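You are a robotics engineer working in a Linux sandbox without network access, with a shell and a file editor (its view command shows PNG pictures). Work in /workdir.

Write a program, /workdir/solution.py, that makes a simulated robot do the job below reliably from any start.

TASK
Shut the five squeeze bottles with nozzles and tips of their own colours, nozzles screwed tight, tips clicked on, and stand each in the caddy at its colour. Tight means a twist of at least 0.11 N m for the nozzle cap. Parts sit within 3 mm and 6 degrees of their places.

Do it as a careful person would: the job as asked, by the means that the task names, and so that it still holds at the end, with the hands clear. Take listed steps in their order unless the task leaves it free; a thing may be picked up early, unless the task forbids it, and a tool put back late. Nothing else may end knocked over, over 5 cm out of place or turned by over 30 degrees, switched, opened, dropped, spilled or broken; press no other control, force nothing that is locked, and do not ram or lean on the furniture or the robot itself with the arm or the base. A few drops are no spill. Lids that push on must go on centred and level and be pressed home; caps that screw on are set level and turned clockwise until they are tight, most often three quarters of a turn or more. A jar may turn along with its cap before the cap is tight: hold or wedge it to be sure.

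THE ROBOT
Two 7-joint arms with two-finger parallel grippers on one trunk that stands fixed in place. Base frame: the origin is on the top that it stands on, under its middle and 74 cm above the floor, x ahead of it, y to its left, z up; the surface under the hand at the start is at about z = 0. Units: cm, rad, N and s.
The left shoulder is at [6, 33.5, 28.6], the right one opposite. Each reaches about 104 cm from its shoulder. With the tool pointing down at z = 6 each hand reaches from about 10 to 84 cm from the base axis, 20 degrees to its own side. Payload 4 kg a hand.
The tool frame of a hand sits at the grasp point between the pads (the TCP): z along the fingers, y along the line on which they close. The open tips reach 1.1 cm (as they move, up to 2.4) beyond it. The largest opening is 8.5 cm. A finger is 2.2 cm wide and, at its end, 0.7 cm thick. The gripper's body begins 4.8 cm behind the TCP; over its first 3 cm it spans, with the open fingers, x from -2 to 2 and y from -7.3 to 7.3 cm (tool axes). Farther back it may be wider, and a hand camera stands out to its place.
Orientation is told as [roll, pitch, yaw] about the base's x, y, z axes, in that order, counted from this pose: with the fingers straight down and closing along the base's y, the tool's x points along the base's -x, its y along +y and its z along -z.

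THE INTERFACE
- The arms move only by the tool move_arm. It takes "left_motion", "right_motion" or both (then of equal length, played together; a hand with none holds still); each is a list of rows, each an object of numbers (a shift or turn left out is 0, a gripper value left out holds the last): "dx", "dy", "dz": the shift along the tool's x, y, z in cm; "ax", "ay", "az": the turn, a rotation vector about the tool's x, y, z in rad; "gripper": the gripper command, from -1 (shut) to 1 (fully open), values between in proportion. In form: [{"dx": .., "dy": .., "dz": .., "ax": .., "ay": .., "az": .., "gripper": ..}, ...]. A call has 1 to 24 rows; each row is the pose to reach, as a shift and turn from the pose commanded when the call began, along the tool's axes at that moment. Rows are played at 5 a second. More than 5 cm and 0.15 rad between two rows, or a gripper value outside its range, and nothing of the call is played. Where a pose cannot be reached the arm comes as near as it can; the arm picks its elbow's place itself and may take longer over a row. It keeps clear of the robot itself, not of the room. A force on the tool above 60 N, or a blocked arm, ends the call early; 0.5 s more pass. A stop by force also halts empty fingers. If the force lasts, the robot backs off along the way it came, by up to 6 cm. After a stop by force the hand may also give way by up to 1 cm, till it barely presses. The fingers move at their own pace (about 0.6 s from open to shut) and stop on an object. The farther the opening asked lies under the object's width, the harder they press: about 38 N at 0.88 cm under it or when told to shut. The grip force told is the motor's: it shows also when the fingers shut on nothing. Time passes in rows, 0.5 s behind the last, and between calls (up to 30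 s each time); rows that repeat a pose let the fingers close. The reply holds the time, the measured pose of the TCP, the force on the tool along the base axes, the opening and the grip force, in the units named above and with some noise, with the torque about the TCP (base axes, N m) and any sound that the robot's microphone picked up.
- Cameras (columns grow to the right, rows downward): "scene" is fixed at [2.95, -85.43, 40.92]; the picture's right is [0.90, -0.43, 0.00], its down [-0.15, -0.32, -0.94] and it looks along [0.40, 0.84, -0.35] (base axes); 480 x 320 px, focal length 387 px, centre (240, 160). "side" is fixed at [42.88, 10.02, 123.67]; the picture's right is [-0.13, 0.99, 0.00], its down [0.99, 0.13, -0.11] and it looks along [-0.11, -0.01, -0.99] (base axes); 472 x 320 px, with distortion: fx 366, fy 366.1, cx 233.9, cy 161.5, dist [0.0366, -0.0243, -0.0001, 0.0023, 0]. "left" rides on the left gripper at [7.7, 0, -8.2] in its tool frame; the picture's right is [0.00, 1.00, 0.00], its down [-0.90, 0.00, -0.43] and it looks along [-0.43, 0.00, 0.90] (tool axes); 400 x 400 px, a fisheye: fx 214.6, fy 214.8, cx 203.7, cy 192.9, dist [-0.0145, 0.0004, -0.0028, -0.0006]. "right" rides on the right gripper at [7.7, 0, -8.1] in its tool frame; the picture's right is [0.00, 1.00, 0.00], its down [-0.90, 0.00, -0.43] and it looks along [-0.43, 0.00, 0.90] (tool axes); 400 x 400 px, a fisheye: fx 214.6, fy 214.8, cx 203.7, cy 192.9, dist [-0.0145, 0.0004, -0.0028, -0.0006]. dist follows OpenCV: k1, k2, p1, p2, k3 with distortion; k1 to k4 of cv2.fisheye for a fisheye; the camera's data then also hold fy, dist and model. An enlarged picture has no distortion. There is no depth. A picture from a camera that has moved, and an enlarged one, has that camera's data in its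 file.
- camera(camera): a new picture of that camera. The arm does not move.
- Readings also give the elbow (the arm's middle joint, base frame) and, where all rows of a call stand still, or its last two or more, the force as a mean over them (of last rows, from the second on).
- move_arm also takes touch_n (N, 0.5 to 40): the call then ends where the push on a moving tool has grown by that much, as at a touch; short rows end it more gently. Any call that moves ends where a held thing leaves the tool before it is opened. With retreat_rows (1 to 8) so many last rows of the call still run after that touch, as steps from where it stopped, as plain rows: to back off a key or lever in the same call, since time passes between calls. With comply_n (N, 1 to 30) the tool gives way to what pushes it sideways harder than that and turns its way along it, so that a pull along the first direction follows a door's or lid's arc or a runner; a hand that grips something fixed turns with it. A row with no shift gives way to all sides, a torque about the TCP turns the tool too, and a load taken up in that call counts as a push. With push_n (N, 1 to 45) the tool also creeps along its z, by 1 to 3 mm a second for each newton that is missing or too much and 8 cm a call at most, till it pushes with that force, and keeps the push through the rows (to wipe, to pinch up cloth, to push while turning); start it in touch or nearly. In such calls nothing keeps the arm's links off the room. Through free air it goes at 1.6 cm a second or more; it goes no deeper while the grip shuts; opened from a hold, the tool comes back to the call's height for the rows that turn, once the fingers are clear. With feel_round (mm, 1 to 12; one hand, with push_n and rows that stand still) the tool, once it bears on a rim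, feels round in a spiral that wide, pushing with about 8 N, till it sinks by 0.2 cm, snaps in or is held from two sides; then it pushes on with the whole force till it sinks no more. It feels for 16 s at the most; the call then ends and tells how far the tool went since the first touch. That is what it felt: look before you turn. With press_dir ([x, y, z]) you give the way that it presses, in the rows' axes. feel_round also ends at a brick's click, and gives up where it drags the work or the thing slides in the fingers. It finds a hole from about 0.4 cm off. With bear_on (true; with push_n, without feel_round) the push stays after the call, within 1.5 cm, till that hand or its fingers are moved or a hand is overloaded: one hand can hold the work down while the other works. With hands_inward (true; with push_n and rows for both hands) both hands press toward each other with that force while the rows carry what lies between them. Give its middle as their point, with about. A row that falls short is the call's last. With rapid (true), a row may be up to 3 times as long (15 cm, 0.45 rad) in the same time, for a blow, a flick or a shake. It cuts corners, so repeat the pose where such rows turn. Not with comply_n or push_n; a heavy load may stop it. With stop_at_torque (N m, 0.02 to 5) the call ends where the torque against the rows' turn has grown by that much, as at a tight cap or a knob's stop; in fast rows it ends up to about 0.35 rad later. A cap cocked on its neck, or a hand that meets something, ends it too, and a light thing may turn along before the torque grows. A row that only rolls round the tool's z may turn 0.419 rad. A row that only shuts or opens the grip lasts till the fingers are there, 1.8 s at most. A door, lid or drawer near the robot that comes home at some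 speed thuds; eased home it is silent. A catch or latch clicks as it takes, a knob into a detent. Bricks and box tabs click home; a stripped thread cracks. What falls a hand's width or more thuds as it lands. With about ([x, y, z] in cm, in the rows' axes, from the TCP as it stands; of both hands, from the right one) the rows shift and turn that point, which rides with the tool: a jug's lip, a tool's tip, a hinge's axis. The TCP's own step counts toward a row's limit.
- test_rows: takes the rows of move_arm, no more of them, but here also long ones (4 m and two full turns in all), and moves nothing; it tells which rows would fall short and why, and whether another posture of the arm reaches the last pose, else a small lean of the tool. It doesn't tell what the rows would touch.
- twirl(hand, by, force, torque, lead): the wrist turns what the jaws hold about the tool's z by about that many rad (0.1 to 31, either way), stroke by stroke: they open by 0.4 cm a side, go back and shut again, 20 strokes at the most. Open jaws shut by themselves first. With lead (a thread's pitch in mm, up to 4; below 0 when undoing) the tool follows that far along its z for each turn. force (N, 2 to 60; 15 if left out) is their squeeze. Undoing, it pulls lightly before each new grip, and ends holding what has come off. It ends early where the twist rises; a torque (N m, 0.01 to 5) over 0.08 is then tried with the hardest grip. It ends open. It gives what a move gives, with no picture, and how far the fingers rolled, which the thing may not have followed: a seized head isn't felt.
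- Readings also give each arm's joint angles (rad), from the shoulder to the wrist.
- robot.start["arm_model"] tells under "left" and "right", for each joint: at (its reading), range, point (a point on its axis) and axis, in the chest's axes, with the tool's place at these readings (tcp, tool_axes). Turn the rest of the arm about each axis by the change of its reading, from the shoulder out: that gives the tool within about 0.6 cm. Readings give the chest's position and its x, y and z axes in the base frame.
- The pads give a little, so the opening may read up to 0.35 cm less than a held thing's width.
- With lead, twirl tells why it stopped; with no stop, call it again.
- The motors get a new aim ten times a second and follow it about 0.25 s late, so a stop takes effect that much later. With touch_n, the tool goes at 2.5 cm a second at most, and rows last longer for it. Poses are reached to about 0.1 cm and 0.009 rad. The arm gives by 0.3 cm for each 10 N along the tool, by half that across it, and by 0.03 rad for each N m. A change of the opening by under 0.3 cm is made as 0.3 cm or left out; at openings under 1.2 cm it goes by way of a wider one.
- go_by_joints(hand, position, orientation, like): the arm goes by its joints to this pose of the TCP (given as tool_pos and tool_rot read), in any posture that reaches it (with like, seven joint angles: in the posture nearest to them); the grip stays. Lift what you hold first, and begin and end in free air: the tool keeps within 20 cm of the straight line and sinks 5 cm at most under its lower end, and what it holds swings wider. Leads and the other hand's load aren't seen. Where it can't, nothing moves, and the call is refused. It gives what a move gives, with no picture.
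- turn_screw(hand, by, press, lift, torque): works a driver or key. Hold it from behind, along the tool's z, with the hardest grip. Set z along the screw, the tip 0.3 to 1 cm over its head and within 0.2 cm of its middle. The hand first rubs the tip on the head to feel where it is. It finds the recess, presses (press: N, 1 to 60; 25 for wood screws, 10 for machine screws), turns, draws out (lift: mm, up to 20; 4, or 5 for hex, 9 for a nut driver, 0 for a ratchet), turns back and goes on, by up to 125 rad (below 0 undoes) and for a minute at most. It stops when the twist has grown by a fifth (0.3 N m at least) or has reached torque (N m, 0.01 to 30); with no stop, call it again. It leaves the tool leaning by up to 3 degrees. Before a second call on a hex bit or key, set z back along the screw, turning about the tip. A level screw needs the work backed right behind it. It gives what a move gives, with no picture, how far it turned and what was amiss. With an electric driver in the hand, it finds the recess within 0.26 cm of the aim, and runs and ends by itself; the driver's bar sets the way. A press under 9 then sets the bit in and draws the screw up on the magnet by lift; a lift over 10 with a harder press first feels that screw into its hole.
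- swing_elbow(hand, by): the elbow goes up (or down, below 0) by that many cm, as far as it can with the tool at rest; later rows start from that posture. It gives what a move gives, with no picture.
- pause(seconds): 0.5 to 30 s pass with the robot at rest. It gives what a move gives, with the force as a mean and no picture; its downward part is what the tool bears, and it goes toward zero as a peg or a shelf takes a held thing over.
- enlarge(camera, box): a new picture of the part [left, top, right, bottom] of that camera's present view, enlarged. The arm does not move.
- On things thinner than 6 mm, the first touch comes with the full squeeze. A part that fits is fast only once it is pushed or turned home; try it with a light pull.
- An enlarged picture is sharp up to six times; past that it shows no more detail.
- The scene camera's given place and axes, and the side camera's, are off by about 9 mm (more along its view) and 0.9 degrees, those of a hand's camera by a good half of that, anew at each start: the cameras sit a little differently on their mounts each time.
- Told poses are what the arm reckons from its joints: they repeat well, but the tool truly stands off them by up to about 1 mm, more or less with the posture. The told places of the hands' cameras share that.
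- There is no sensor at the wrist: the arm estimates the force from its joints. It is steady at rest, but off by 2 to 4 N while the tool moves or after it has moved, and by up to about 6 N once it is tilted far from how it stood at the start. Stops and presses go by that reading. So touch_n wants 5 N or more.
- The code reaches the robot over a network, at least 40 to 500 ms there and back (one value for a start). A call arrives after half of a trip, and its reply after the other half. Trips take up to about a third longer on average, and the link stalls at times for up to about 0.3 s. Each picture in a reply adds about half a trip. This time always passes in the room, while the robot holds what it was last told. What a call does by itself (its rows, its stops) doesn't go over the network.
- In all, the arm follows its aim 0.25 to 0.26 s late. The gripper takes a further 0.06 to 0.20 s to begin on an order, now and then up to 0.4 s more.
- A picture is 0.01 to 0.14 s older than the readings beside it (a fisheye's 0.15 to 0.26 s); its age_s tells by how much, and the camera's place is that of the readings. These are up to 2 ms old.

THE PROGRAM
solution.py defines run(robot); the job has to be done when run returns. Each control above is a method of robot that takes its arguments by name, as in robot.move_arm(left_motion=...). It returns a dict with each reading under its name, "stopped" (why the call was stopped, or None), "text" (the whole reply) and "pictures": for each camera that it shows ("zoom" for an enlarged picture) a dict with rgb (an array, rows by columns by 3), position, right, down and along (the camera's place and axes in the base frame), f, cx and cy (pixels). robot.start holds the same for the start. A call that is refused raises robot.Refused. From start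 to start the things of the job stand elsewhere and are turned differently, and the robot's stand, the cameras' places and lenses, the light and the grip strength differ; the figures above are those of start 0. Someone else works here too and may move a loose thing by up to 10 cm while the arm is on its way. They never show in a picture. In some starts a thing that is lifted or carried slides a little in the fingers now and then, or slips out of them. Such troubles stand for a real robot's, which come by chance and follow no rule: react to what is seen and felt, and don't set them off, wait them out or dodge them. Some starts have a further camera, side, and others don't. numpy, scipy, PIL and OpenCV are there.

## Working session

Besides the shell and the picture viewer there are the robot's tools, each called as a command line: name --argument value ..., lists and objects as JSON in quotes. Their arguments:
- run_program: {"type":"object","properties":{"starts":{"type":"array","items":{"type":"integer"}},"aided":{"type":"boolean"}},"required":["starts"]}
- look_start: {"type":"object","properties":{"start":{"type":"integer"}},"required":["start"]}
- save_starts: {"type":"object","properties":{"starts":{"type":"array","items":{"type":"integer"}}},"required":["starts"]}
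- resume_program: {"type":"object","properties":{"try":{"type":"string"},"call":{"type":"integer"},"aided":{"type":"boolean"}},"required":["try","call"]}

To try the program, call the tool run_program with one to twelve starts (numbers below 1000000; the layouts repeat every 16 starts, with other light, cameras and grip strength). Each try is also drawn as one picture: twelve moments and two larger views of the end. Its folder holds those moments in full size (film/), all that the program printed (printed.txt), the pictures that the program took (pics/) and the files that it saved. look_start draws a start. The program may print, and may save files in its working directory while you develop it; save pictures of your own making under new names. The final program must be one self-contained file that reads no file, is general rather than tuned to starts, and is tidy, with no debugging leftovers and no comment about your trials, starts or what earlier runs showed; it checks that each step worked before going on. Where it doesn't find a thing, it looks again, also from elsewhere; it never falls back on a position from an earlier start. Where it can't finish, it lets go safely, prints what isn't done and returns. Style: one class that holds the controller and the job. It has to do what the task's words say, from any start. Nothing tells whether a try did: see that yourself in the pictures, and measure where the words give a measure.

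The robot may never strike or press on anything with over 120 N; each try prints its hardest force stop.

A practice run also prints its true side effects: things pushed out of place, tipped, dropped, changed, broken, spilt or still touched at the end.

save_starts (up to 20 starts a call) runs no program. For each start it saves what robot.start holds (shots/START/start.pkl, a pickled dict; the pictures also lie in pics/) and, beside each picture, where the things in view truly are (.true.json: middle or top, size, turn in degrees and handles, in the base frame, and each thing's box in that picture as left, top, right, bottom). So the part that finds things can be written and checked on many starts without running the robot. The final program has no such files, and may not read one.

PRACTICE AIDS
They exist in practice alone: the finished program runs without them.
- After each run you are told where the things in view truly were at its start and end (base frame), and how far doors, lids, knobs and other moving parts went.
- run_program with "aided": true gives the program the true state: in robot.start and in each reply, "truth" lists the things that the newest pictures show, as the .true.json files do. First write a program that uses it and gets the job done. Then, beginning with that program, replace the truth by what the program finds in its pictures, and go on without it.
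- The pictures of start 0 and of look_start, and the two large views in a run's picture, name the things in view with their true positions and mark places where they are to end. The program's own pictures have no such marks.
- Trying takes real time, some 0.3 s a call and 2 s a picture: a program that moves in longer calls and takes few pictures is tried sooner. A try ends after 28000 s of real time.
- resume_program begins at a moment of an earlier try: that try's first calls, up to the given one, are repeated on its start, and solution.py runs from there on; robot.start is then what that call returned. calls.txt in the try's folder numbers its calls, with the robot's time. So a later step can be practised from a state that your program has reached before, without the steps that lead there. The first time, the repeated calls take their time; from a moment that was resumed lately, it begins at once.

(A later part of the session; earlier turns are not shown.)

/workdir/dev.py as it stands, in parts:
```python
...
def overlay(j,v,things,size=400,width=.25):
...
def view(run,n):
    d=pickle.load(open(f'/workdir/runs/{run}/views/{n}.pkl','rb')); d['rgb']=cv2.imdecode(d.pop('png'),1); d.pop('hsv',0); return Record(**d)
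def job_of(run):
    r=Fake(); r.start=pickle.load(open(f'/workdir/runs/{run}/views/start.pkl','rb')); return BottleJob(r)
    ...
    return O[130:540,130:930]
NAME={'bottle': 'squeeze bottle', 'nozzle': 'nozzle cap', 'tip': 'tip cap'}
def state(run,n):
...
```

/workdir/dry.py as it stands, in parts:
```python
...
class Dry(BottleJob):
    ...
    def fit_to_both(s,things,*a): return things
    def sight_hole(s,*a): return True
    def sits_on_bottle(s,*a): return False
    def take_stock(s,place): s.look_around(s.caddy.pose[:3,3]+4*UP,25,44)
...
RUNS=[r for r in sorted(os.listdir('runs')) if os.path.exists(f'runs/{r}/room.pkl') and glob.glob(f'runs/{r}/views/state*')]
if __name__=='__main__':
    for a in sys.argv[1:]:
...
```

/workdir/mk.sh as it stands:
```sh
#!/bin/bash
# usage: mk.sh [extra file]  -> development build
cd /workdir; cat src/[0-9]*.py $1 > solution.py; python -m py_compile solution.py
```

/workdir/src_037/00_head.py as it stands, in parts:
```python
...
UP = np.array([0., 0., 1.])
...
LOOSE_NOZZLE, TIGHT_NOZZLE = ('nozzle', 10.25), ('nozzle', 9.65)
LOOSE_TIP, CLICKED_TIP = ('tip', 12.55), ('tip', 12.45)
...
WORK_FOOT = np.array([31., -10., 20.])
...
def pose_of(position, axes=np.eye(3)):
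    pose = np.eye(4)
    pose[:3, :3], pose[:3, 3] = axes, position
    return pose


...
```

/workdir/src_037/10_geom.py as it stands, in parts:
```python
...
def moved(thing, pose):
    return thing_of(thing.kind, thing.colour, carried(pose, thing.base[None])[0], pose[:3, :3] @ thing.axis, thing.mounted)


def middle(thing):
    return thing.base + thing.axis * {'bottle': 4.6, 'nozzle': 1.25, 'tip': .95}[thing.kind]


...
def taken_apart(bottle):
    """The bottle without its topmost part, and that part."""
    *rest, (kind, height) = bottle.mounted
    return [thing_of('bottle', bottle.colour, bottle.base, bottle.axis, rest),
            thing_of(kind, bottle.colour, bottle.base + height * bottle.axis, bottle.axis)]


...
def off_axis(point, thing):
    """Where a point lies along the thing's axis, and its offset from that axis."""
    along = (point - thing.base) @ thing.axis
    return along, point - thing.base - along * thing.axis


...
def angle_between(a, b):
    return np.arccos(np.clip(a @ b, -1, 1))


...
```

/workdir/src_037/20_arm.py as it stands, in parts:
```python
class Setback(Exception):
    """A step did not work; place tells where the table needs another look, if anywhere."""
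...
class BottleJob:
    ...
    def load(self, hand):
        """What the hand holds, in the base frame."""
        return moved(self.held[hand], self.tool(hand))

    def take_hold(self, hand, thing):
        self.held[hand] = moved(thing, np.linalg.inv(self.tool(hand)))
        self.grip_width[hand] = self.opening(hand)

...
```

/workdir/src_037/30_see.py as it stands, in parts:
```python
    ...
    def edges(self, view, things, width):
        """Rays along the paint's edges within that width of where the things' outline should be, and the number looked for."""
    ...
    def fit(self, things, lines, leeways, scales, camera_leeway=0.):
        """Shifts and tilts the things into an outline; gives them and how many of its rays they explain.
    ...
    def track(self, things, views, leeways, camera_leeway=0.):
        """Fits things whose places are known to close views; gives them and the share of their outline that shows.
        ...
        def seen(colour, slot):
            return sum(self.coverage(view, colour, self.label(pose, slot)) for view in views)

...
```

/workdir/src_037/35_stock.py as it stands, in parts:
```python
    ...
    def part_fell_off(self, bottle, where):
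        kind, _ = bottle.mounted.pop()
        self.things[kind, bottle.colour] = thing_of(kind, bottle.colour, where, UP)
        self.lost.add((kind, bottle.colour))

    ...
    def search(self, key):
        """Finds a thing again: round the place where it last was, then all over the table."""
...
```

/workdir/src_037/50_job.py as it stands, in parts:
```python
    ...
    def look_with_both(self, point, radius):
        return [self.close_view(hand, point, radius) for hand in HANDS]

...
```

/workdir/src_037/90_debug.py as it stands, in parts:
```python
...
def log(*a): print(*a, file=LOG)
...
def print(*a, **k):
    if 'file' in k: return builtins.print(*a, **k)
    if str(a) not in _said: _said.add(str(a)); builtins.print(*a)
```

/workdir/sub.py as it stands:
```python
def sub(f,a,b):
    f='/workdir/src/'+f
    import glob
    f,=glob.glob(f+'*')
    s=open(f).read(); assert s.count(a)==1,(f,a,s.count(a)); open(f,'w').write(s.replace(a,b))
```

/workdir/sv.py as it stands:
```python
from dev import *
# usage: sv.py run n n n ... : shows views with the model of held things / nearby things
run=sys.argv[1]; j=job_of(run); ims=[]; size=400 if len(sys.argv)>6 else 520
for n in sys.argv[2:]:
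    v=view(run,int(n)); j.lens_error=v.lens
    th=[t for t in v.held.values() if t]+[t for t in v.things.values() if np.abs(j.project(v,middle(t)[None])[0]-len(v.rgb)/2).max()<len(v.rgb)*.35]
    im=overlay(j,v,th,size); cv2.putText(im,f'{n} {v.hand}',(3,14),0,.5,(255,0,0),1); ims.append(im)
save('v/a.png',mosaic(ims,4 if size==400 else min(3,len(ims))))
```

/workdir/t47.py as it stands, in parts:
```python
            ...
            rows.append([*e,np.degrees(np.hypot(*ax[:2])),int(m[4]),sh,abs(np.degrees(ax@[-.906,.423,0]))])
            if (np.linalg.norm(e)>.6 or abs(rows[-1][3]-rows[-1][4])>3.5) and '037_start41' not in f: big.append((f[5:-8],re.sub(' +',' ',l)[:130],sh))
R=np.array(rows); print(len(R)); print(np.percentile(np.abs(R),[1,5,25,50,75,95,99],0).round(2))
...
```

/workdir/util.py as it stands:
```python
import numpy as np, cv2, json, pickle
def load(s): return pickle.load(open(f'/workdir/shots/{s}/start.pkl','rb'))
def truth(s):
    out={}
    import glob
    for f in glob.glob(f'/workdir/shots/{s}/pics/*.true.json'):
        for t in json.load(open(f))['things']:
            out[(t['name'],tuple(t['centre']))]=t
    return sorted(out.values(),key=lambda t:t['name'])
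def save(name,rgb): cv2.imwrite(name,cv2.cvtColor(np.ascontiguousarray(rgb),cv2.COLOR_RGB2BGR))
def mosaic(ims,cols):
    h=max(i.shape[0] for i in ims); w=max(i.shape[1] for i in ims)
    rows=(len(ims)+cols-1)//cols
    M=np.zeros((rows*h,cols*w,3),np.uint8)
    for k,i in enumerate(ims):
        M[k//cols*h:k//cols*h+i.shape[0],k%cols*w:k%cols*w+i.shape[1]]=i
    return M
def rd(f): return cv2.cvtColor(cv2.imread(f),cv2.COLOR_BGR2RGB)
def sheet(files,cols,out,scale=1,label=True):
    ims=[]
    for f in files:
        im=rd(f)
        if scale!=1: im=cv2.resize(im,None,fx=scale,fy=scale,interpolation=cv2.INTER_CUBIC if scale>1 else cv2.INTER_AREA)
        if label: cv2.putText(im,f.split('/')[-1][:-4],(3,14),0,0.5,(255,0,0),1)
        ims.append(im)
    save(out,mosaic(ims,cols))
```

View /workdir/v/a.png

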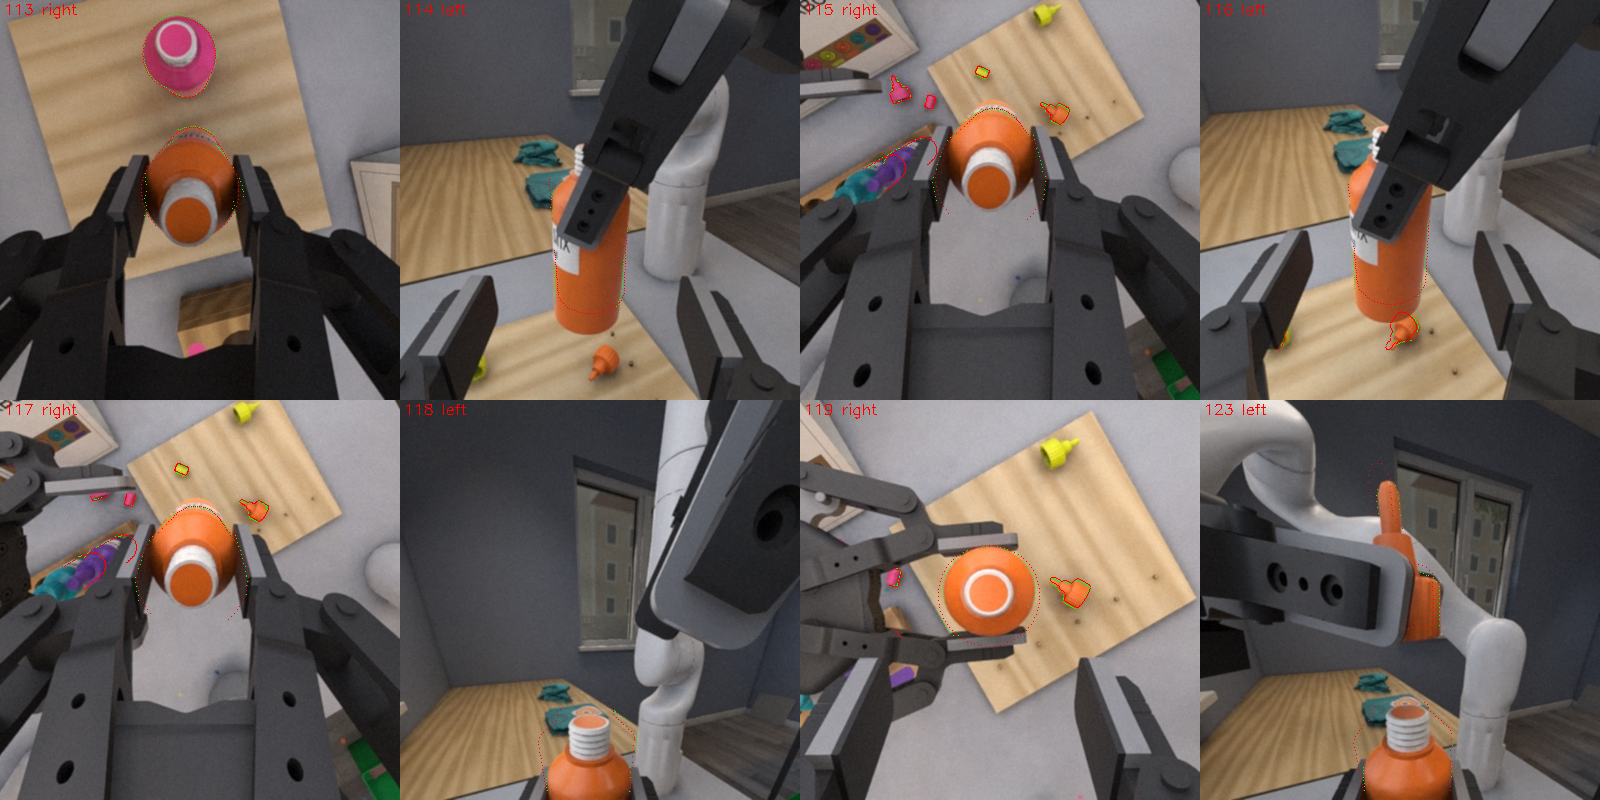

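```bash
cd /workdir && export OMP_NUM_THREADS=1 OPENBLAS_NUM_THREADS=1; grep -n -B8 -A8 -E "^536s #373 +fit_to_both" runs/037_start25/log.txt | sed -E 's/ +/ /g; s/\[ /[/g' | cut -c1-200; N=$(grep -B1 -E "^536s #373 +fit_to_both" runs/037_start25/log.txt | head -1 | sed -E 's/.*fit v([0-9]+).*/\1/'); python sv.py 037_start25 $((N-2)) $((N-1)) $N $((N+1)) $((N+2)) $((N+3)) $((N+4))
```

```text
206-508s #353 feel -> 0.03
207-511s #354 close_on -> True
208- fit v65 share 0.59 b moved [-0.03 -0.15 -0.02] 5.0deg
209-515s #358 travel right, [<[31.57 -10.33 29.06] x[-0.77 0.44 0.46] z[-0.4 0.23 -0.89]>, <[3
210-524s #362 travel left, [<[34.17 -3.2 24.8 ] x[-0. -0. 1.] z[-0.42 -0.91 -0. ]>, <[31.21 -9.55 
211-#362 way left gap 2.2 corners 3 cpu 0 [-1.42 0.78 -0.1 1.83 -1.35 1.62 2.6 ] [-0.35 1.11 -0.85 1.95 -0.98 1.01 2.58] [-0.34 0.5 -1.1 1.66 -0.01 1.39 1.88]
212-#364 refused
213- fit v67 share 0.47 b moved [0.12 -0.06 0. ] 0.7deg
214:536s #373 fit_to_both -> [b:orange [31.09 -10.19 20.05] [0.01 0.01 1. ] err [0.13 -0.12 0.05] tilt 5]
215- fit v69 share 0.44 b moved [0.02 -0.04 0.03] 0.2deg
216-541s #379 fit_to_both -> [b:orange [31.01 -9.99 19.97] [0. 0. 1.] err [0.23 -0.17 0.07] tilt 5]
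217-542s #380 close_on -> True
218- fit v71 share 0.70 b moved [-0.02 -0. -0.03] 2.1deg
219-549s #387 fit_to_both -> [b:orange [31.41 -10.08 19.97] [-0.05 0.01 1. ] err [0.15 -0.12 0.07] tilt 1]
220-549s #387 mount [nozzle, 10.25], orange
221-549s #387 choose_grasp -> {hand=right pose=<[26.76 -18.09 3.65] x[-0.82 -0.51 0.26] z[-0.22 -0.14 -0.97]> width=2.80 cost=1.02 opening=4.40}
222-550s #388 travel right, [<[29.41 -16.46 15.25] x[-0.82 -0.51 0.26] z[-0.22 -0.14 -0.97]>, <[2
```

View /workdir/v/a.png

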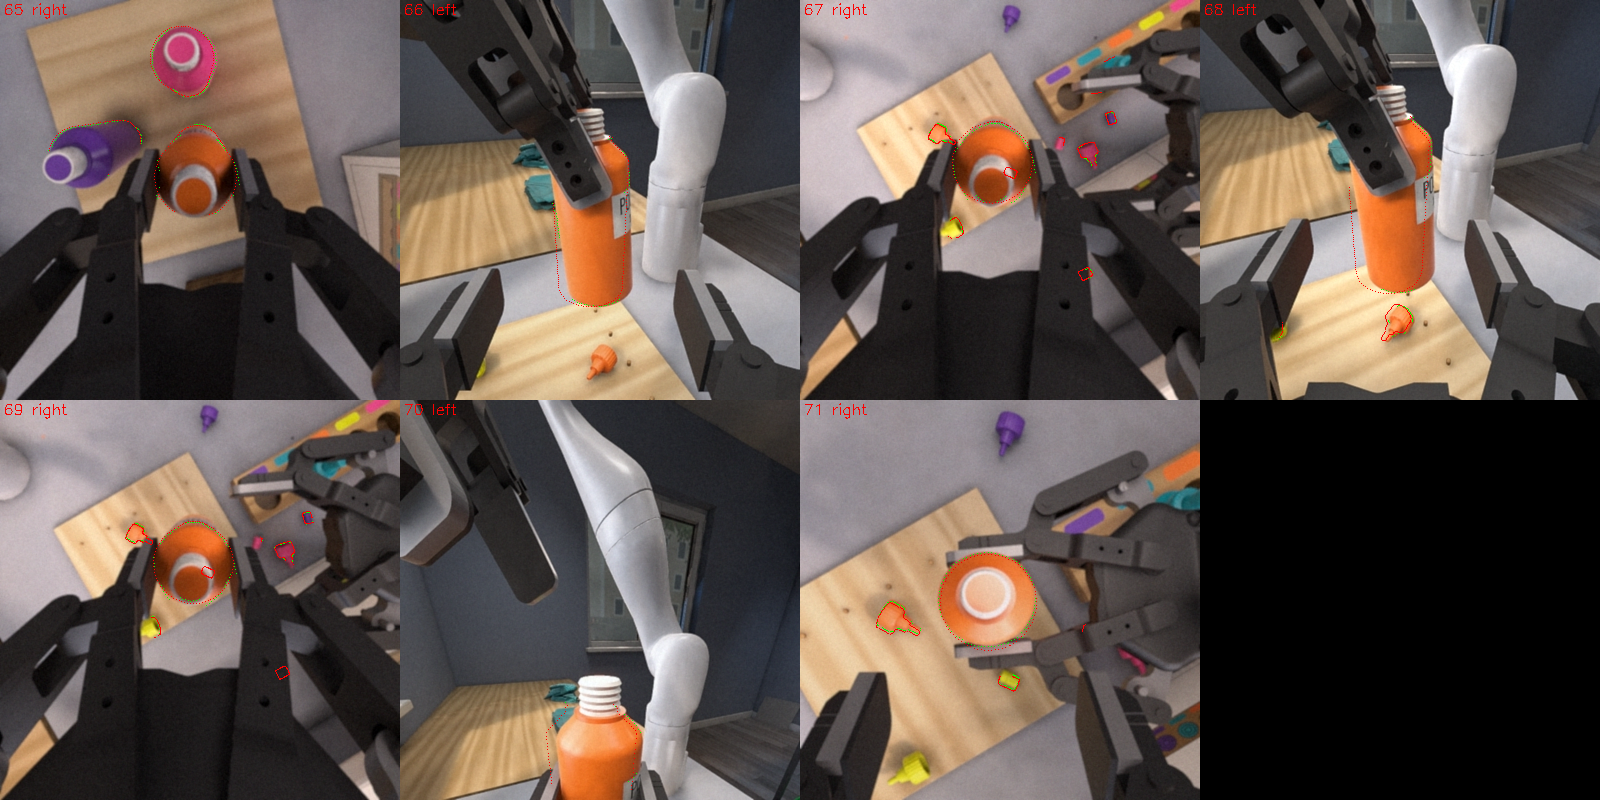

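```bash
cd /workdir && export OMP_NUM_THREADS=1 OPENBLAS_NUM_THREADS=1; cat > t48.py <<'E'
from dev import *
def attempt(j,start,views,leeways,slack,widths,cl,verbose=False):
    fitted=start
    for width in widths:
        lines,counts=zip(*[j.edges(v,fitted,width) for v in views])
        fitted,ex=j.fit(start,np.concatenate(lines),slack*np.array(leeways),(3.,.5+2*width),cl)
        if verbose: print('    ',width,[len(l) for l in lines],counts,round(ex),fitted[0].base,fitted[0].axis)
    return fitted,ex/(sum(counts)+5)
if __name__=='__main__':
  for run,n,hand,lee in (('037_start25',66,'right',(.1,.1,.015)),('037_start25',68,'right',(.1,.1,.015)),('037_start41',114,'right',(.1,.1,.015)),('037_start41',118,'left',(.04,.2,.04))):
    j=job_of(run); V=[view(run,n),view(run,n+1)]; j.lens_error=V[0].lens; b=V[0].held[hand]
    print(run,n,b.base,b.axis,[ (u['centre'],u['tilt']) for u in V[0].truth if u['name']=='squeeze bottle' and u['centre'][2]>15])
    print(' near',attempt(j,[b],V,[lee],1,(.55,.35,.25),.12)[1])
    for by in (0,-1.6,1.6):
        print(' far',by,attempt(j,[moved(b,pose_of(by*b.axis))],V,[lee],5,(1.2,.8,.45,.25),.12,True)[1])
E
python t48.py
```

```text
037_start25 66 [ 31.   -10.09  20.05] [0. 0. 1.] [([31.0, -10.0, 25.5], 5)]
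 near 0.47191471877041524
     1.2 [124, 90] (124, 90) 118 [ 30.68 -10.3   19.98] [0.07 0.03 1.  ]
     0.8 [127, 89] (127, 90) 118 [ 30.79 -10.27  19.99] [0.07 0.02 1.  ]
     0.45 [100, 86] (128, 87) 118 [ 30.77 -10.29  19.97] [0.06 0.02 1.  ]
     0.25 [38, 77] (127, 93) 90 [ 30.94 -10.3   20.02] [0.03 0.02 1.  ]
 far 0 0.3986652644155818
     1.2 [111, 90] (133, 90) 111 [ 30.68 -10.37  19.79] [0.07 0.03 1.  ]
     0.8 [128, 90] (128, 91) 120 [ 30.76 -10.29  19.86] [0.07 0.02 1.  ]
     0.45 [99, 87] (128, 89) 121 [ 30.73 -10.29  19.85] [0.07 0.02 1.  ]
     0.25 [41, 79] (129, 97) 89 [ 30.83 -10.35  19.8 ] [0.05 0.03 1.  ]
 far -1.6 0.3834789265045766
     1.2 [99, 91] (116, 91) 79 [ 30.77 -10.26  20.25] [0.06 0.03 1.  ]
     0.8 [126, 90] (126, 92) 118 [ 30.76 -10.15  20.14] [0.07 0.01 1.  ]
     0.45 [114, 85] (126, 87) 142 [ 30.66 -10.12  20.16] [0.08 0.   1.  ]
     0.25 [82, 62] (127, 89) 120 [ 30.6  -10.05  20.19] [ 0.08 -0.01  1.  ]
 far 1.6 0.5441613772042754
037_start25 68 [31.   -9.94 19.94] [0. 0. 1.] [([30.8, -9.8, 25.4], 5)]
 near 0.43800861938878827
     1.2 [120, 92] (120, 92) 109 [ 30.61 -10.03  19.91] [0.06 0.01 1.  ]
     0.8 [119, 86] (119, 88) 111 [30.69 -9.95 19.92] [ 0.06 -0.    1.  ]
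     0.45 [102, 89] (119, 90) 130 [30.61 -9.92 19.95] [ 0.06 -0.01  1.  ]
     0.25 [47, 71] (119, 93) 92 [30.73 -9.96 19.99] [ 0.04 -0.    1.  ]
 far 0 0.4223977923303024
     1.2 [105, 92] (128, 92) 94 [ 30.67 -10.09  19.67] [0.06 0.02 1.  ]
     0.8 [119, 94] (119, 95) 112 [ 30.66 -10.    19.76] [0.06 0.   1.  ]
     0.45 [101, 98] (120, 99) 125 [ 30.59 -10.02  19.78] [0.06 0.01 1.  ]
     0.25 [46, 77] (119, 97) 94 [ 30.65 -10.11  19.67] [0.05 0.01 1.  ]
 far -1.6 0.42647519423340835
     1.2 [110, 92] (112, 93) 89 [30.68 -9.9  20.15] [0.05 0.   1.  ]
     0.8 [118, 87] (118, 88) 110 [30.71 -9.86 20.1 ] [ 0.05 -0.01  1.  ]
     0.45 [110, 90] (120, 92) 141 [30.58 -9.84 20.13] [ 0.07 -0.02  1.  ]
     0.25 [84, 65] (119, 92) 124 [30.51 -9.82 20.14] [ 0.07 -0.02  1.  ]
 far 1.6 0.5726228270749496
037_start41 114 [31.02 -9.9  20.  ] [-0.   -0.01  1.  ] [([31.2, -10.0, 23.6], 3)]
 near 0.5294764987383695
     1.2 [85, 80] (90, 84) 76 [31.24 -9.75 18.5 ] [-0.01 -0.03  1.  ]
     0.8 [105, 83] (110, 83) 95 [31.31 -9.69 18.63] [-0.02 -0.04  1.  ]
     0.45 [103, 84] (109, 85) 104 [31.36 -9.71 18.65] [-0.03 -0.03  1.  ]
     0.25 [98, 68] (109, 84) 121 [31.48 -9.75 18.67] [-0.04 -0.03  1.  ]
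 far 0 0.6091603971257428
     1.2 [102, 86] (107, 86) 92 [31.2  -9.78 18.38] [-0.01 -0.02  1.  ]
     0.8 [105, 85] (111, 85) 97 [31.24 -9.75 18.42] [-0.02 -0.03  1.  ]
     0.45 [104, 83] (110, 84) 108 [31.32 -9.77 18.44] [-0.02 -0.02  1.  ]
     0.25 [103, 70] (111, 86) 132 [31.42 -9.92 18.35] [-0.04 -0.    1.  ]
 far -1.6 0.6528764843999775
     1.2 [58, 71] (93, 85) 64 [31.18 -9.81 20.24] [-0.02 -0.01  1.  ]
     0.8 [66, 78] (91, 83) 72 [31.2  -9.76 19.81] [-0.02 -0.02  1.  ]
     0.45 [66, 75] (95, 85) 93 [31.15 -9.78 20.12] [-0.03 -0.01  1.  ]
     0.25 [59, 75] (89, 87) 96 [31.16 -9.81 20.23] [-0.03 -0.01  1.  ]
 far 1.6 0.5325570440716914
037_start41 118 [ 30.87 -10.04  19.97] [ 0.01 -0.    1.  ] [([31.0, -10.3, 23.6], 1)]
 near 0.643779098434394
     1.2 [45, 85] (52, 85) 93 [31.45 -9.72 19.71] [-0.05 -0.06  1.  ]
     0.8 [41, 85] (51, 85) 97 [31.08 -9.85 19.17] [-0.   -0.04  1.  ]
     0.45 [21, 85] (43, 85) 92 [30.43 -9.92 18.78] [ 0.08 -0.03  1.  ]
     0.25 [13, 85] (39, 85) 91 [30.45 -9.86 18.4 ] [ 0.08 -0.04  1.  ]
 far 0 0.7046309367664777
     1.2 [37, 85] (39, 85) 112 [30.68 -9.87 18.14] [ 0.05 -0.04  1.  ]
     0.8 [32, 85] (34, 85) 109 [30.71 -9.86 18.13] [ 0.05 -0.04  1.  ]
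     0.45 [30, 85] (33, 85) 108 [30.71 -9.9  18.11] [ 0.05 -0.03  1.  ]
     0.25 [24, 85] (33, 85) 105 [30.64 -9.79 18.1 ] [ 0.06 -0.05  1.  ]
 far -1.6 0.8545283266587151
     1.2 [49, 85] (67, 85) 97 [ 30.6  -10.24  20.04] [0.06 0.01 1.  ]
     0.8 [37, 85] (51, 85) 92 [ 30.77 -10.38  19.89] [0.04 0.03 1.  ]
     0.45 [26, 85] (50, 85) 95 [ 30.84 -10.56  19.71] [0.03 0.05 1.  ]
     0.25 [10, 85] (50, 85) 90 [30.64 -9.91 18.75] [ 0.05 -0.03  1.  ]
 far 1.6 0.6454977056558345
```

```bash
cd /workdir && export OMP_NUM_THREADS=1 OPENBLAS_NUM_THREADS=1; for r in runs/037_*; do echo $r $(grep -B1 fit_to_both $r/log.txt | grep -oE "share [0-9.]+" | awk '{print $2}' | sort -n | awk '{a[NR]=$1} END{print a[1],a[int(NR*.1)],a[int(NR/2)]}'); done; cat > t49.py <<'E'
from t48 import *
ims=[]
for run,n,hand,lee in (('037_start25',68,'right',(.1,.1,.015)),('037_start41',114,'right',(.1,.1,.015))):
    j=job_of(run); V=[view(run,n),view(run,n+1)]; j.lens_error=V[0].lens; b=V[0].held[hand]
    if n==114: b=moved(b,pose_of(-1.6*b.axis))
    for k in range(5):
        (b,),sh=attempt(j,[b],V,[lee],5,(.8,.45,.25) if k<2 else (.35,.25),.12); print(b.base,b.axis,b.base+5.5*b.axis,sh)
    ims+=[overlay(j,v,[b],700) for v in V]
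save('v/a.png',mosaic(ims,2))
E
python t49.py
```

```text
runs/037_start14 0.52 0.65 0.74
runs/037_start15 0.60 0.72 0.82
runs/037_start16 0.52 0.62 0.74
runs/037_start17 0.61 0.70 0.81
runs/037_start19 0.63 0.74 0.83
runs/037_start22 0.53 0.64 0.77
runs/037_start25 0.44 0.66 0.77
runs/037_start28 0.51 0.61 0.72
runs/037_start30 0.59 0.67 0.80
runs/037_start31 0.62 0.71 0.83
runs/037_start41 0.43 0.65 0.77
runs/037_start44 0.65 0.74 0.85
[30.46 -9.87 19.99] [ 0.08 -0.01  1.  ] [30.88 -9.94 25.47] 0.6279311770679586
[30.7  -9.92 20.  ] [ 0.05 -0.01  1.  ] [30.98 -9.97 25.49] 0.4021707143852656
[ 30.96 -10.04  20.02] [0.01 0.01 1.  ] [31.03 -9.98 25.52] 0.4414895065539101
[ 30.98 -10.05  20.03] [0.01 0.01 1.  ] [31.03 -9.99 25.53] 0.44198858718520695
[ 30.99 -10.03  20.03] [0.01 0.01 1.  ] [31.03 -9.98 25.53] 0.43174620475781017
[31.43 -9.93 18.33] [-0.04 -0.    1.  ] [31.21 -9.94 23.83] 0.6608820891803954
[31.43 -9.95 18.34] [-0.04  0.    1.  ] [31.22 -9.93 23.84] 0.6578680154689013
[ 31.54 -10.19  18.27] [-0.05  0.03  1.  ] [ 31.28 -10.02  23.76] 0.7192187157344829
[ 31.56 -10.2   18.24] [-0.05  0.03  1.  ] [ 31.29 -10.02  23.73] 0.6622513685337811
[ 31.56 -10.21  18.23] [-0.05  0.03  1.  ] [ 31.29 -10.03  23.72] 0.6236282160315899
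```

View /workdir/v/a.png

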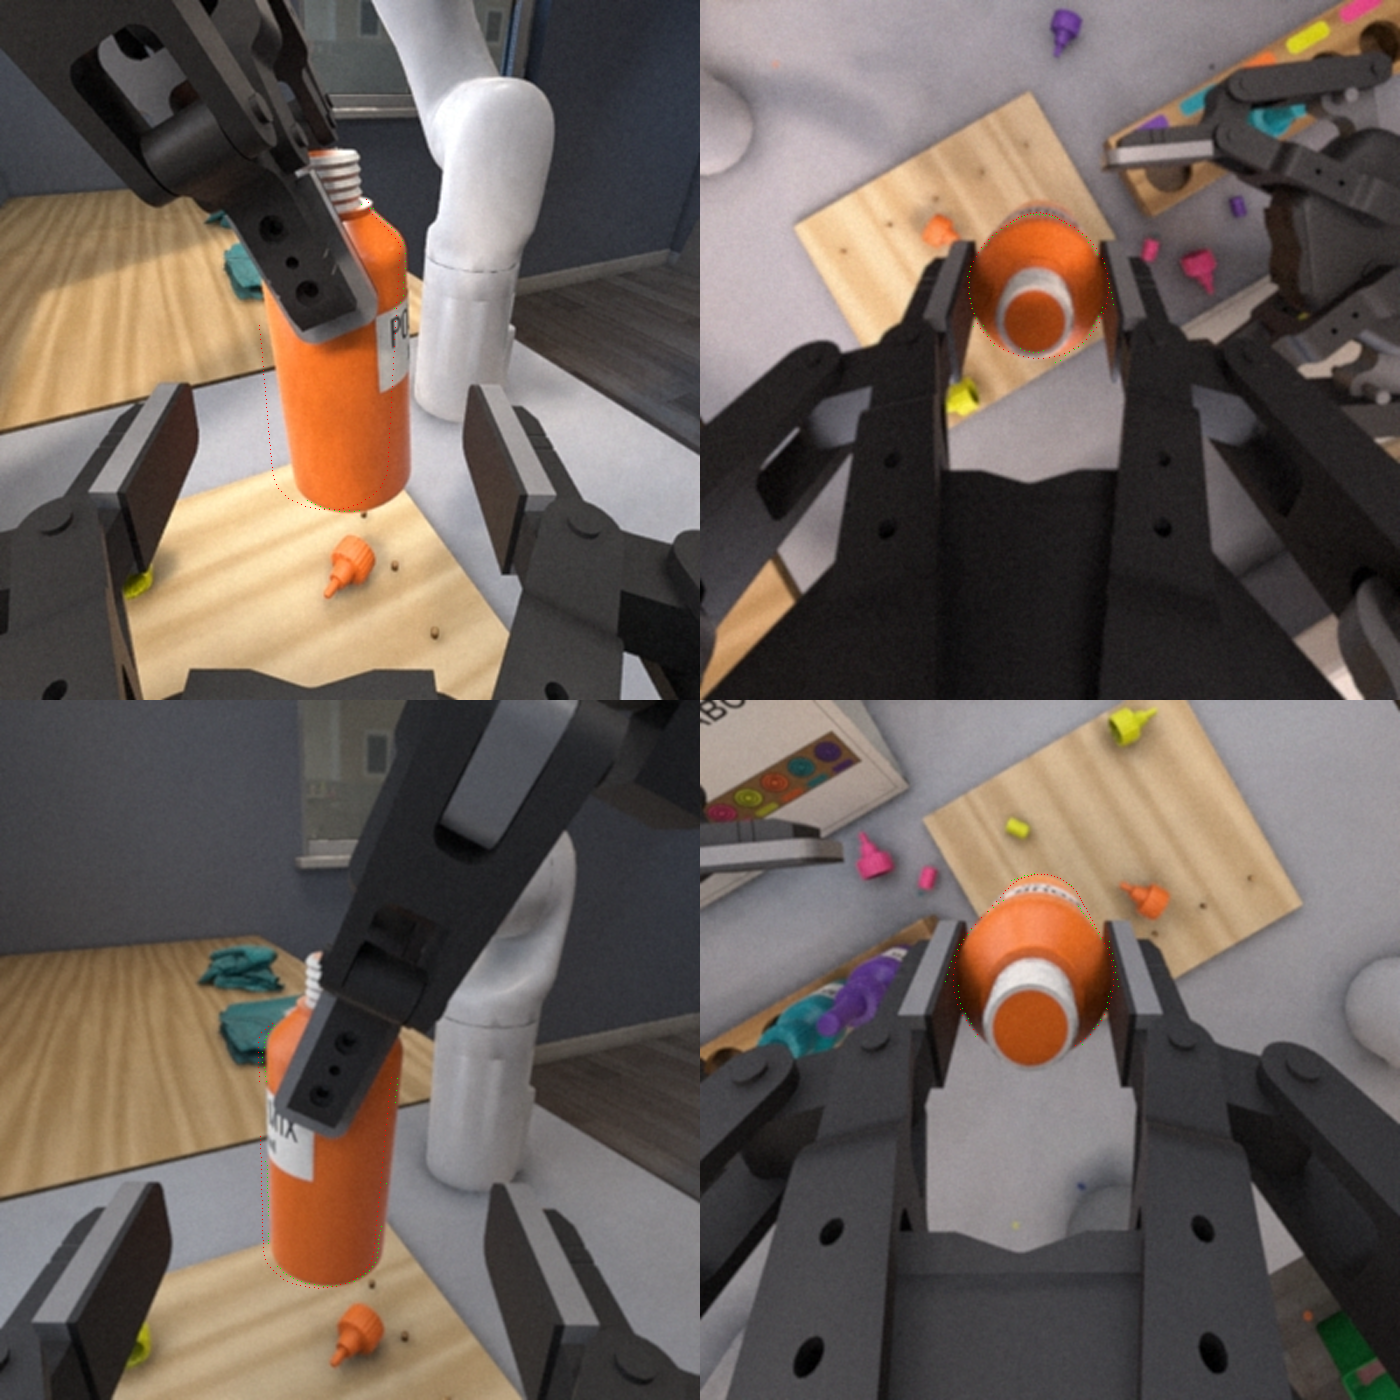

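```bash
cd /workdir && export OMP_NUM_THREADS=1 OPENBLAS_NUM_THREADS=1; cat > t50.py <<'E'
from t48 import *
import re
from multiprocessing import Pool
def pairs():
    out=[]
    for f in sorted(glob.glob('runs/03[37]_start*/log.txt')):
        L=open(f).read().splitlines(); seen=set()
        for i,l in enumerate(L):
            if 'fit_to_both' in l:
                n=int(re.search(r'fit v(\d+)',L[i-1])[1])
                if n not in seen: seen.add(n); out.append((f[5:-8],n-1))
    return out
def kind(p):
    d=pickle.load(open(f'runs/{p[0]}/views/{p[1]}.pkl','rb')); h=d['held']
    return 'hand' if not h['left'] else 'part' if h['right'] else 'top' if h['left'].mounted else 'bare'
def err(b,V):
    c=b.base+5.5*b.axis; u=min([u for v in V for u in v.truth if u['name']=='squeeze bottle'],key=lambda u:np.linalg.norm(c-u['centre']))
    return [np.linalg.norm((c-u['centre'])[:2]),abs(c[2]-u['centre'][2]),abs(np.degrees(angle_between(b.axis,UP))-u['tilt'])]
def trk(j,b,V,lee,cl,slides,gain=.1):
    near=attempt(j,[b],V,[lee],1,(.55,.35,.25),cl)
    far=max((attempt(j,[moved(b,pose_of(by*b.axis))],V,[lee],5,(1.2,.8,.45,.25),cl) for by in slides),key=lambda r:r[1])
    return far if far[1]>near[1]+gain else near
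VAR={'old':(.12,(0,)),'cl0':(0,(0,)),'cl.04':(.04,(0,)),'cl.04+':(.04,(0,-1.6,1.6))}
def one(p):
    run,n=p; j=job_of(run); V=[view(run,n),view(run,n+1)]; j.lens_error=V[0].lens; b=V[0].held['right']; out={}
    for name,(cl,sl) in VAR.items():
        (r,),sh=trk(j,b,V,(.1,.1,.015),cl,sl); out[name]=err(r,V)+[sh]
    return out
if __name__=='__main__':
    P=pairs(); K=[kind(p) for p in P]; pickle.dump((P,K),open('pairs.pkl','wb'))
    H=[p for p,k in zip(P,K) if k=='hand']; print(len(P),len(H)); t=time.time()
    with Pool(2) as pool: R=pool.map(one,H)
    for name in VAR:
        E=np.array([r[name] for r in R]); print(name,np.percentile(E[:,:3],[50,90,98,100],0).T.round(2).tolist(),np.percentile(E[:,3],[0,5,50]).round(2))
        print('   ',[(p,e.round(2).tolist()) for p,e in zip(H,E) if e[0]>.3 or e[1]>.4 or e[2]>2.2])
    print(time.time()-t)
E
python t50.py
```

```text
1438 208
old [[0.08, 0.14, 0.21, 0.29], [0.09, 0.19, 0.25, 1.92], [0.37, 0.76, 1.77, 4.81]] [0.44 0.71 0.82]
    [(('033_start9', 71), [0.18, 0.1, 3.29, 0.73]), (('037_start25', 66), [0.18, 0.05, 4.18, 0.47]), (('037_start25', 68), [0.29, 0.07, 4.81, 0.44]), (('037_start41', 114), [0.25, 1.92, 2.05, 0.53]), (('037_start41', 116), [0.21, 1.91, 1.85, 0.52])]
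cl0 [[0.12, 0.18, 0.21, 0.25], [0.15, 0.29, 0.34, 1.93], [0.38, 0.86, 1.31, 3.21]] [0.5  0.65 0.78]
    [(('033_start9', 71), [0.19, 0.12, 3.21, 0.73]), (('037_start41', 114), [0.18, 1.93, 1.69, 0.52]), (('037_start41', 116), [0.15, 1.92, 1.51, 0.5])]
cl.04 [[0.09, 0.15, 0.19, 0.21], [0.14, 0.26, 0.32, 1.93], [0.37, 0.83, 1.25, 3.26]] [0.51 0.68 0.8 ]
    [(('033_start9', 71), [0.19, 0.11, 3.26, 0.72]), (('037_start41', 114), [0.21, 1.93, 1.78, 0.52]), (('037_start41', 116), [0.17, 1.91, 1.72, 0.51])]
cl.04+ [[0.09, 0.15, 0.19, 0.21], [0.14, 0.26, 0.32, 1.93], [0.37, 0.83, 1.25, 3.26]] [0.51 0.68 0.8 ]
    [(('033_start9', 71), [0.19, 0.11, 3.26, 0.72]), (('037_start41', 114), [0.21, 1.93, 1.78, 0.52]), (('037_start41', 116), [0.17, 1.91, 1.72, 0.51])]
133.29653429985046
```

```bash
cd /workdir && export OMP_NUM_THREADS=1 OPENBLAS_NUM_THREADS=1; cat > t51.py <<'E'
from t50 import *
P,K=pickle.load(open('pairs.pkl','rb'))
LEE={'hand':(.1,.1,.015),'bare':(.04,.2,.04),'top':(.04,.2,.04),'part':(.04,.2,.015)}
def att(j,start,V,lee,slack,widths,cl):
    return attempt(j,start,V,lee,slack,widths,cl)
def one(a):
    (run,n),k,off=a; j=job_of(run); V=[view(run,n),view(run,n+1)]; j.lens_error=V[0].lens; h=V[0].held
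    b=h['right' if k=='hand' else 'left']; b=moved(b,pose_of(off*b.axis)); cl=.04 if k=='hand' else .12
    rest=[h['right']] if k=='part' else []; lee=[LEE[k]]+[(.2,.2,.03)]*len(rest)
    res=[att(j,[b]+rest,V,lee,1,(.55,.35,.25),cl),att(j,[b]+rest,V,lee,5,(1.2,.8,.45,.25),cl)]
    res+=[att(j,[moved(b,pose_of(by*b.axis))]+rest,V,lee,5,(1.2,.8,.45,.25),cl) for by in (-1.6,1.6)]
    res+=[att(j,[moved(b,pose_of(by*b.axis))]+rest,V,[(lee[0][0],.6,lee[0][2])]+lee[1:],1,(.8,.55,.35,.25),cl) for by in (-1.2,-2.2)]
    return [err(r[0][0],V)+[r[1]] for r in res]
if __name__=='__main__':
    rng=np.random.default_rng(0); A=[]
    for k in LEE:
        H=[p for p,kk in zip(P,K) if kk==k and not (p[0]=='037_start41' and 113<p[1]<220)]
        A+=[(H[i],k,off) for off in (0,1.2,2.) for i in rng.choice(len(H),25,replace=False)]
    A+=[(('037_start41',n),k,0) for n,k in ((114,'hand'),(116,'hand'),(118,'bare'),(123,'part'))]
    t=time.time()
    with Pool(2) as pool: R=np.array(pool.map(one,A,4))
    pickle.dump((A,R),open('t51.pkl','wb')); print(time.time()-t)
E
cat > t52.py <<'E'
import pickle,numpy as np
np.set_printoptions(precision=2,suppress=True,linewidth=200)
A,R=pickle.load(open('t51.pkl','rb'))
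for name,c in (('old',[1]),('far-',[1,2]),('far+-',[1,2,3]),('near-',[1,4,5]),('near-1',[1,5])):
  for gain in (.1,.06):
    out=[]
    for r in R:
        f=max(c,key=lambda i:r[i,3]); out.append(r[f] if r[f,3]>r[0,3]+gain else r[0])
    out=np.array(out); bad=(out[:,0]>.35)|(out[:,1]>.5)|(out[:,2]>3.5)
    print(name,gain,{k:[int(sum(b for b,a in zip(bad[:-4],A) if a[1]==k and a[2]==off)) for off in (0,1.2,2.)] for k in ('hand','bare','top','part')},bad[-4:])
print(R[-4:,:,3]); print(R[-4:,:,1])
E
timeout 570 python t51.py; python t52.py
```

```text
218.90722727775574
old 0.1 {'hand': [0, 0, 1], 'bare': [0, 6, 8], 'top': [0, 2, 19], 'part': [0, 2, 20]} [ True  True  True  True]
old 0.06 {'hand': [0, 0, 1], 'bare': [0, 4, 8], 'top': [0, 2, 19], 'part': [0, 2, 20]} [ True  True  True  True]
far- 0.1 {'hand': [0, 0, 0], 'bare': [0, 2, 4], 'top': [0, 2, 0], 'part': [0, 2, 0]} [ True  True False False]
far- 0.06 {'hand': [0, 0, 0], 'bare': [0, 2, 4], 'top': [0, 2, 0], 'part': [0, 2, 0]} [False  True False False]
far+- 0.1 {'hand': [0, 0, 0], 'bare': [0, 2, 4], 'top': [0, 2, 0], 'part': [0, 2, 0]} [ True  True False False]
far+- 0.06 {'hand': [0, 0, 0], 'bare': [0, 2, 4], 'top': [0, 2, 0], 'part': [0, 2, 0]} [False  True False False]
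near- 0.1 {'hand': [0, 0, 0], 'bare': [0, 1, 1], 'top': [0, 1, 0], 'part': [0, 0, 0]} [ True  True False False]
near- 0.06 {'hand': [0, 0, 0], 'bare': [0, 0, 1], 'top': [0, 1, 0], 'part': [0, 0, 0]} [False  True False False]
near-1 0.1 {'hand': [0, 0, 0], 'bare': [0, 2, 1], 'top': [0, 1, 0], 'part': [0, 0, 0]} [ True  True False False]
near-1 0.06 {'hand': [0, 0, 0], 'bare': [0, 0, 1], 'top': [0, 1, 0], 'part': [0, 0, 0]} [False  True False False]
[[0.52 0.58 0.59 0.52 0.58 0.59]
 [0.51 0.54 0.54 0.49 0.52 0.51]
 [0.64 0.7  0.85 0.65 0.84 0.85]
 [0.69 0.73 0.86 0.73 0.82 0.83]]
[[1.93 0.56 0.43 2.13 0.32 0.27]
 [1.91 0.72 0.59 1.07 0.43 0.33]
 [1.56 0.28 0.01 0.64 0.04 0.05]
 [1.44 1.43 0.12 2.3  0.14 0.09]]
```

```bash
cd /workdir && export OMP_NUM_THREADS=1 OPENBLAS_NUM_THREADS=1; diff -rq src src_037; python - <<'E'
from sub import sub
sub('30','''    def track(self, things, views, leeways, camera_leeway=0.):
        """Fits things whose places are known to close views; gives them and the share of their outline that shows.

        They are taken to lie far beyond their leeway only where that explains the views clearly better.
        """
        def attempt(slack, widths):
            fitted = things
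            for width in widths:
                lines, counts = zip(*[self.edges(view, fitted, width) for view in views])
                fitted, explained = self.fit(things, np.concatenate(lines), slack * np.array(leeways), (3., .5 + 2 * width), camera_leeway)
            return fitted, explained / (sum(counts) + 5)

        near, far = attempt(1, (.55, .35, .25)), attempt(5, (1.2, .8, .45, .25))
        return far if far[1] > near[1] + .1 else near
''','''    def track(self, things, views, leeways, camera_leeway=0., slides=()):
        """Fits things whose places are known to close views; gives them and the share of their outline that shows.

        They are taken to lie far beyond their leeway, or the first of them to have slid back along its axis
        by about one of the slides, only where that explains the views clearly better.
        """
        def attempt(start, slack, widths):
            fitted = start
            for width in widths:
                lines, counts = zip(*[self.edges(view, fitted, width) for view in views])
                fitted, explained = self.fit(start, np.concatenate(lines), slack, (3., .5 + 2 * width), camera_leeway)
            return fitted, explained / (sum(counts) + 5)

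        (first, *rest), sliding = things, np.array(leeways)
        sliding[0, 1] = .6
        near = attempt(things, leeways, (.55, .35, .25))
        others = [attempt(things, 5 * np.array(leeways), (1.2, .8, .45, .25))]
        others += [attempt([moved(first, pose_of(-slide * first.axis)), *rest], sliding, (.8, .55, .35, .25)) for slide in slides]
        far = max(others, key=lambda result: result[1])
        return far if far[1] > near[1] + .08 else near
''')
sub('40','''        """Looks at how the load sits between the fingers now."""''','''        """Looks at how the load sits between the fingers now; it may have turned or sunk, but cannot have risen."""''')
sub('40','''        if share > .4:
            self.take_hold(hand, seen)''','''        if share > .4 and middle(seen)[2] < middle(thing)[2] + .6:
            self.take_hold(hand, seen)''')
sub('50','''    def fit_to_both(self, things, views, leeways):
        """The things as the right hand is to find them."""
        fitted, share = self.track(things, views, leeways, camera_leeway=.12)
''','''    def fit_to_both(self, things, views, leeways, camera_leeway=.12):
        """A held bottle and a part, if any, as both cameras show them; the larger the leeway, the more the right one counts."""
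        fitted, share = self.track(things, views, leeways, camera_leeway, slides=(1.2, 2.2))
''')
sub('50','''self.look_with_both(middle(bottle) + bottle.axis, 9), [(.1, .1, .015)])''','''self.look_with_both(middle(bottle) + bottle.axis, 9), [(.1, .1, .015)], .04)''')
sub('50','''        bottle.mounted = mounted
        self.take_hold('left', bottle)
        if mounted and not self.held['right']:
            height, aside = off_axis(part.base, bottle)
            if not self.sits_on_bottle(mounted[-1]) or np.linalg.norm(aside) > .6 or abs(height - mounted[-1][1]) > 1.2:
                if mounted[-1] in (LOOSE_NOZZLE, LOOSE_TIP):
                    self.part_fell_off(self.held['left'], WORK_FOOT)
                raise Setback(f'the {part.colour} {part.kind} is not on the bottle')
        return part
''','''        if mounted and not self.held['right']:
            height, aside = off_axis(part.base, bottle)
            if not self.sits_on(bottle, mounted[-1]) or np.linalg.norm(aside) > .6 or abs(height - mounted[-1][1]) > 1.2:
                if mounted[-1] in (LOOSE_NOZZLE, LOOSE_TIP):
                    self.part_fell_off(self.held['left'], WORK_FOOT)
                raise Setback(f'the {part.colour} {part.kind} is not on the bottle')
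        bottle.mounted = mounted
        self.take_hold('left', bottle)
        return part
''')
sub('50','''    def sits_on_bottle(self, state):
        """Whether the left camera shows that part on the bottle in its hand."""
        (kind, height), bottle = state, self.load('left')
''','''    def sits_on(self, bottle, state):
        """Whether the left camera shows that part on the bottle in its hand."""
        kind, height = state
''')
sub('50','''self.sits_on_bottle(state):''','''self.sits_on(self.load('left'), state):''')
E
sed -i 's/def sits_on_bottle/def sits_on/' dry.py; grep -n sits_on src/*.py; ./mk.sh
cat > t53.py <<'E'
from t50 import *
P,K=pickle.load(open('pairs.pkl','rb'))
LEE={'hand':(.1,.1,.015),'bare':(.04,.2,.04),'top':(.04,.2,.04),'part':(.04,.2,.015)}
def one(a):
    (run,n),k=a; j=job_of(run); V=[view(run,n),view(run,n+1)]; j.lens_error=V[0].lens; h=V[0].held
    b=h['right' if k=='hand' else 'left']; rest=[h['right']] if k=='part' else []; lee=[LEE[k]]+[(.2,.2,.03)]*len(rest)
    r,sh=j.track([b]+rest,V,lee,.04 if k=='hand' else .12,(1.2,2.2)); e=err(r[0],V)+[sh]
    if k=='top':
        r,sh=j.track(taken_apart(r[0]),V,[(.04,.2,.015),(.2,.2,.03)],.12,(1.2,2.2)); e=err(r[0],V)+[sh]
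    return e
if __name__=='__main__':
    A=[(p,k) for p,k in zip(P,K) if not (p[0]=='037_start41' and 113<p[1]<220)]
    with Pool(2) as pool: R=np.array(pool.map(one,A,8))
    for k in LEE:
        m=np.array([a[1]==k for a in A]); print(k,m.sum(),np.percentile(R[m,:3],[50,90,99,100],0).T.round(2).tolist(),np.percentile(R[m,3],[0,5,50]).round(2))
    for a,e in zip(A,R):
        if e[0]>.3 or e[1]>.5 or e[2]>3: print(a,e)
E
python t53.py > o53.txt 2>&1 &
sleep 5; echo started
```

```text
src/50_job.py:44:    def sits_on(self, bottle, state):
src/50_job.py:67:            if not self.sits_on(bottle, mounted[-1]) or np.linalg.norm(aside) > .6 or abs(height - mounted[-1][1]) > 1.2:
src/50_job.py:141:        if (kind, colour) in self.lost and self.sits_on(self.load('left'), state):
started
```

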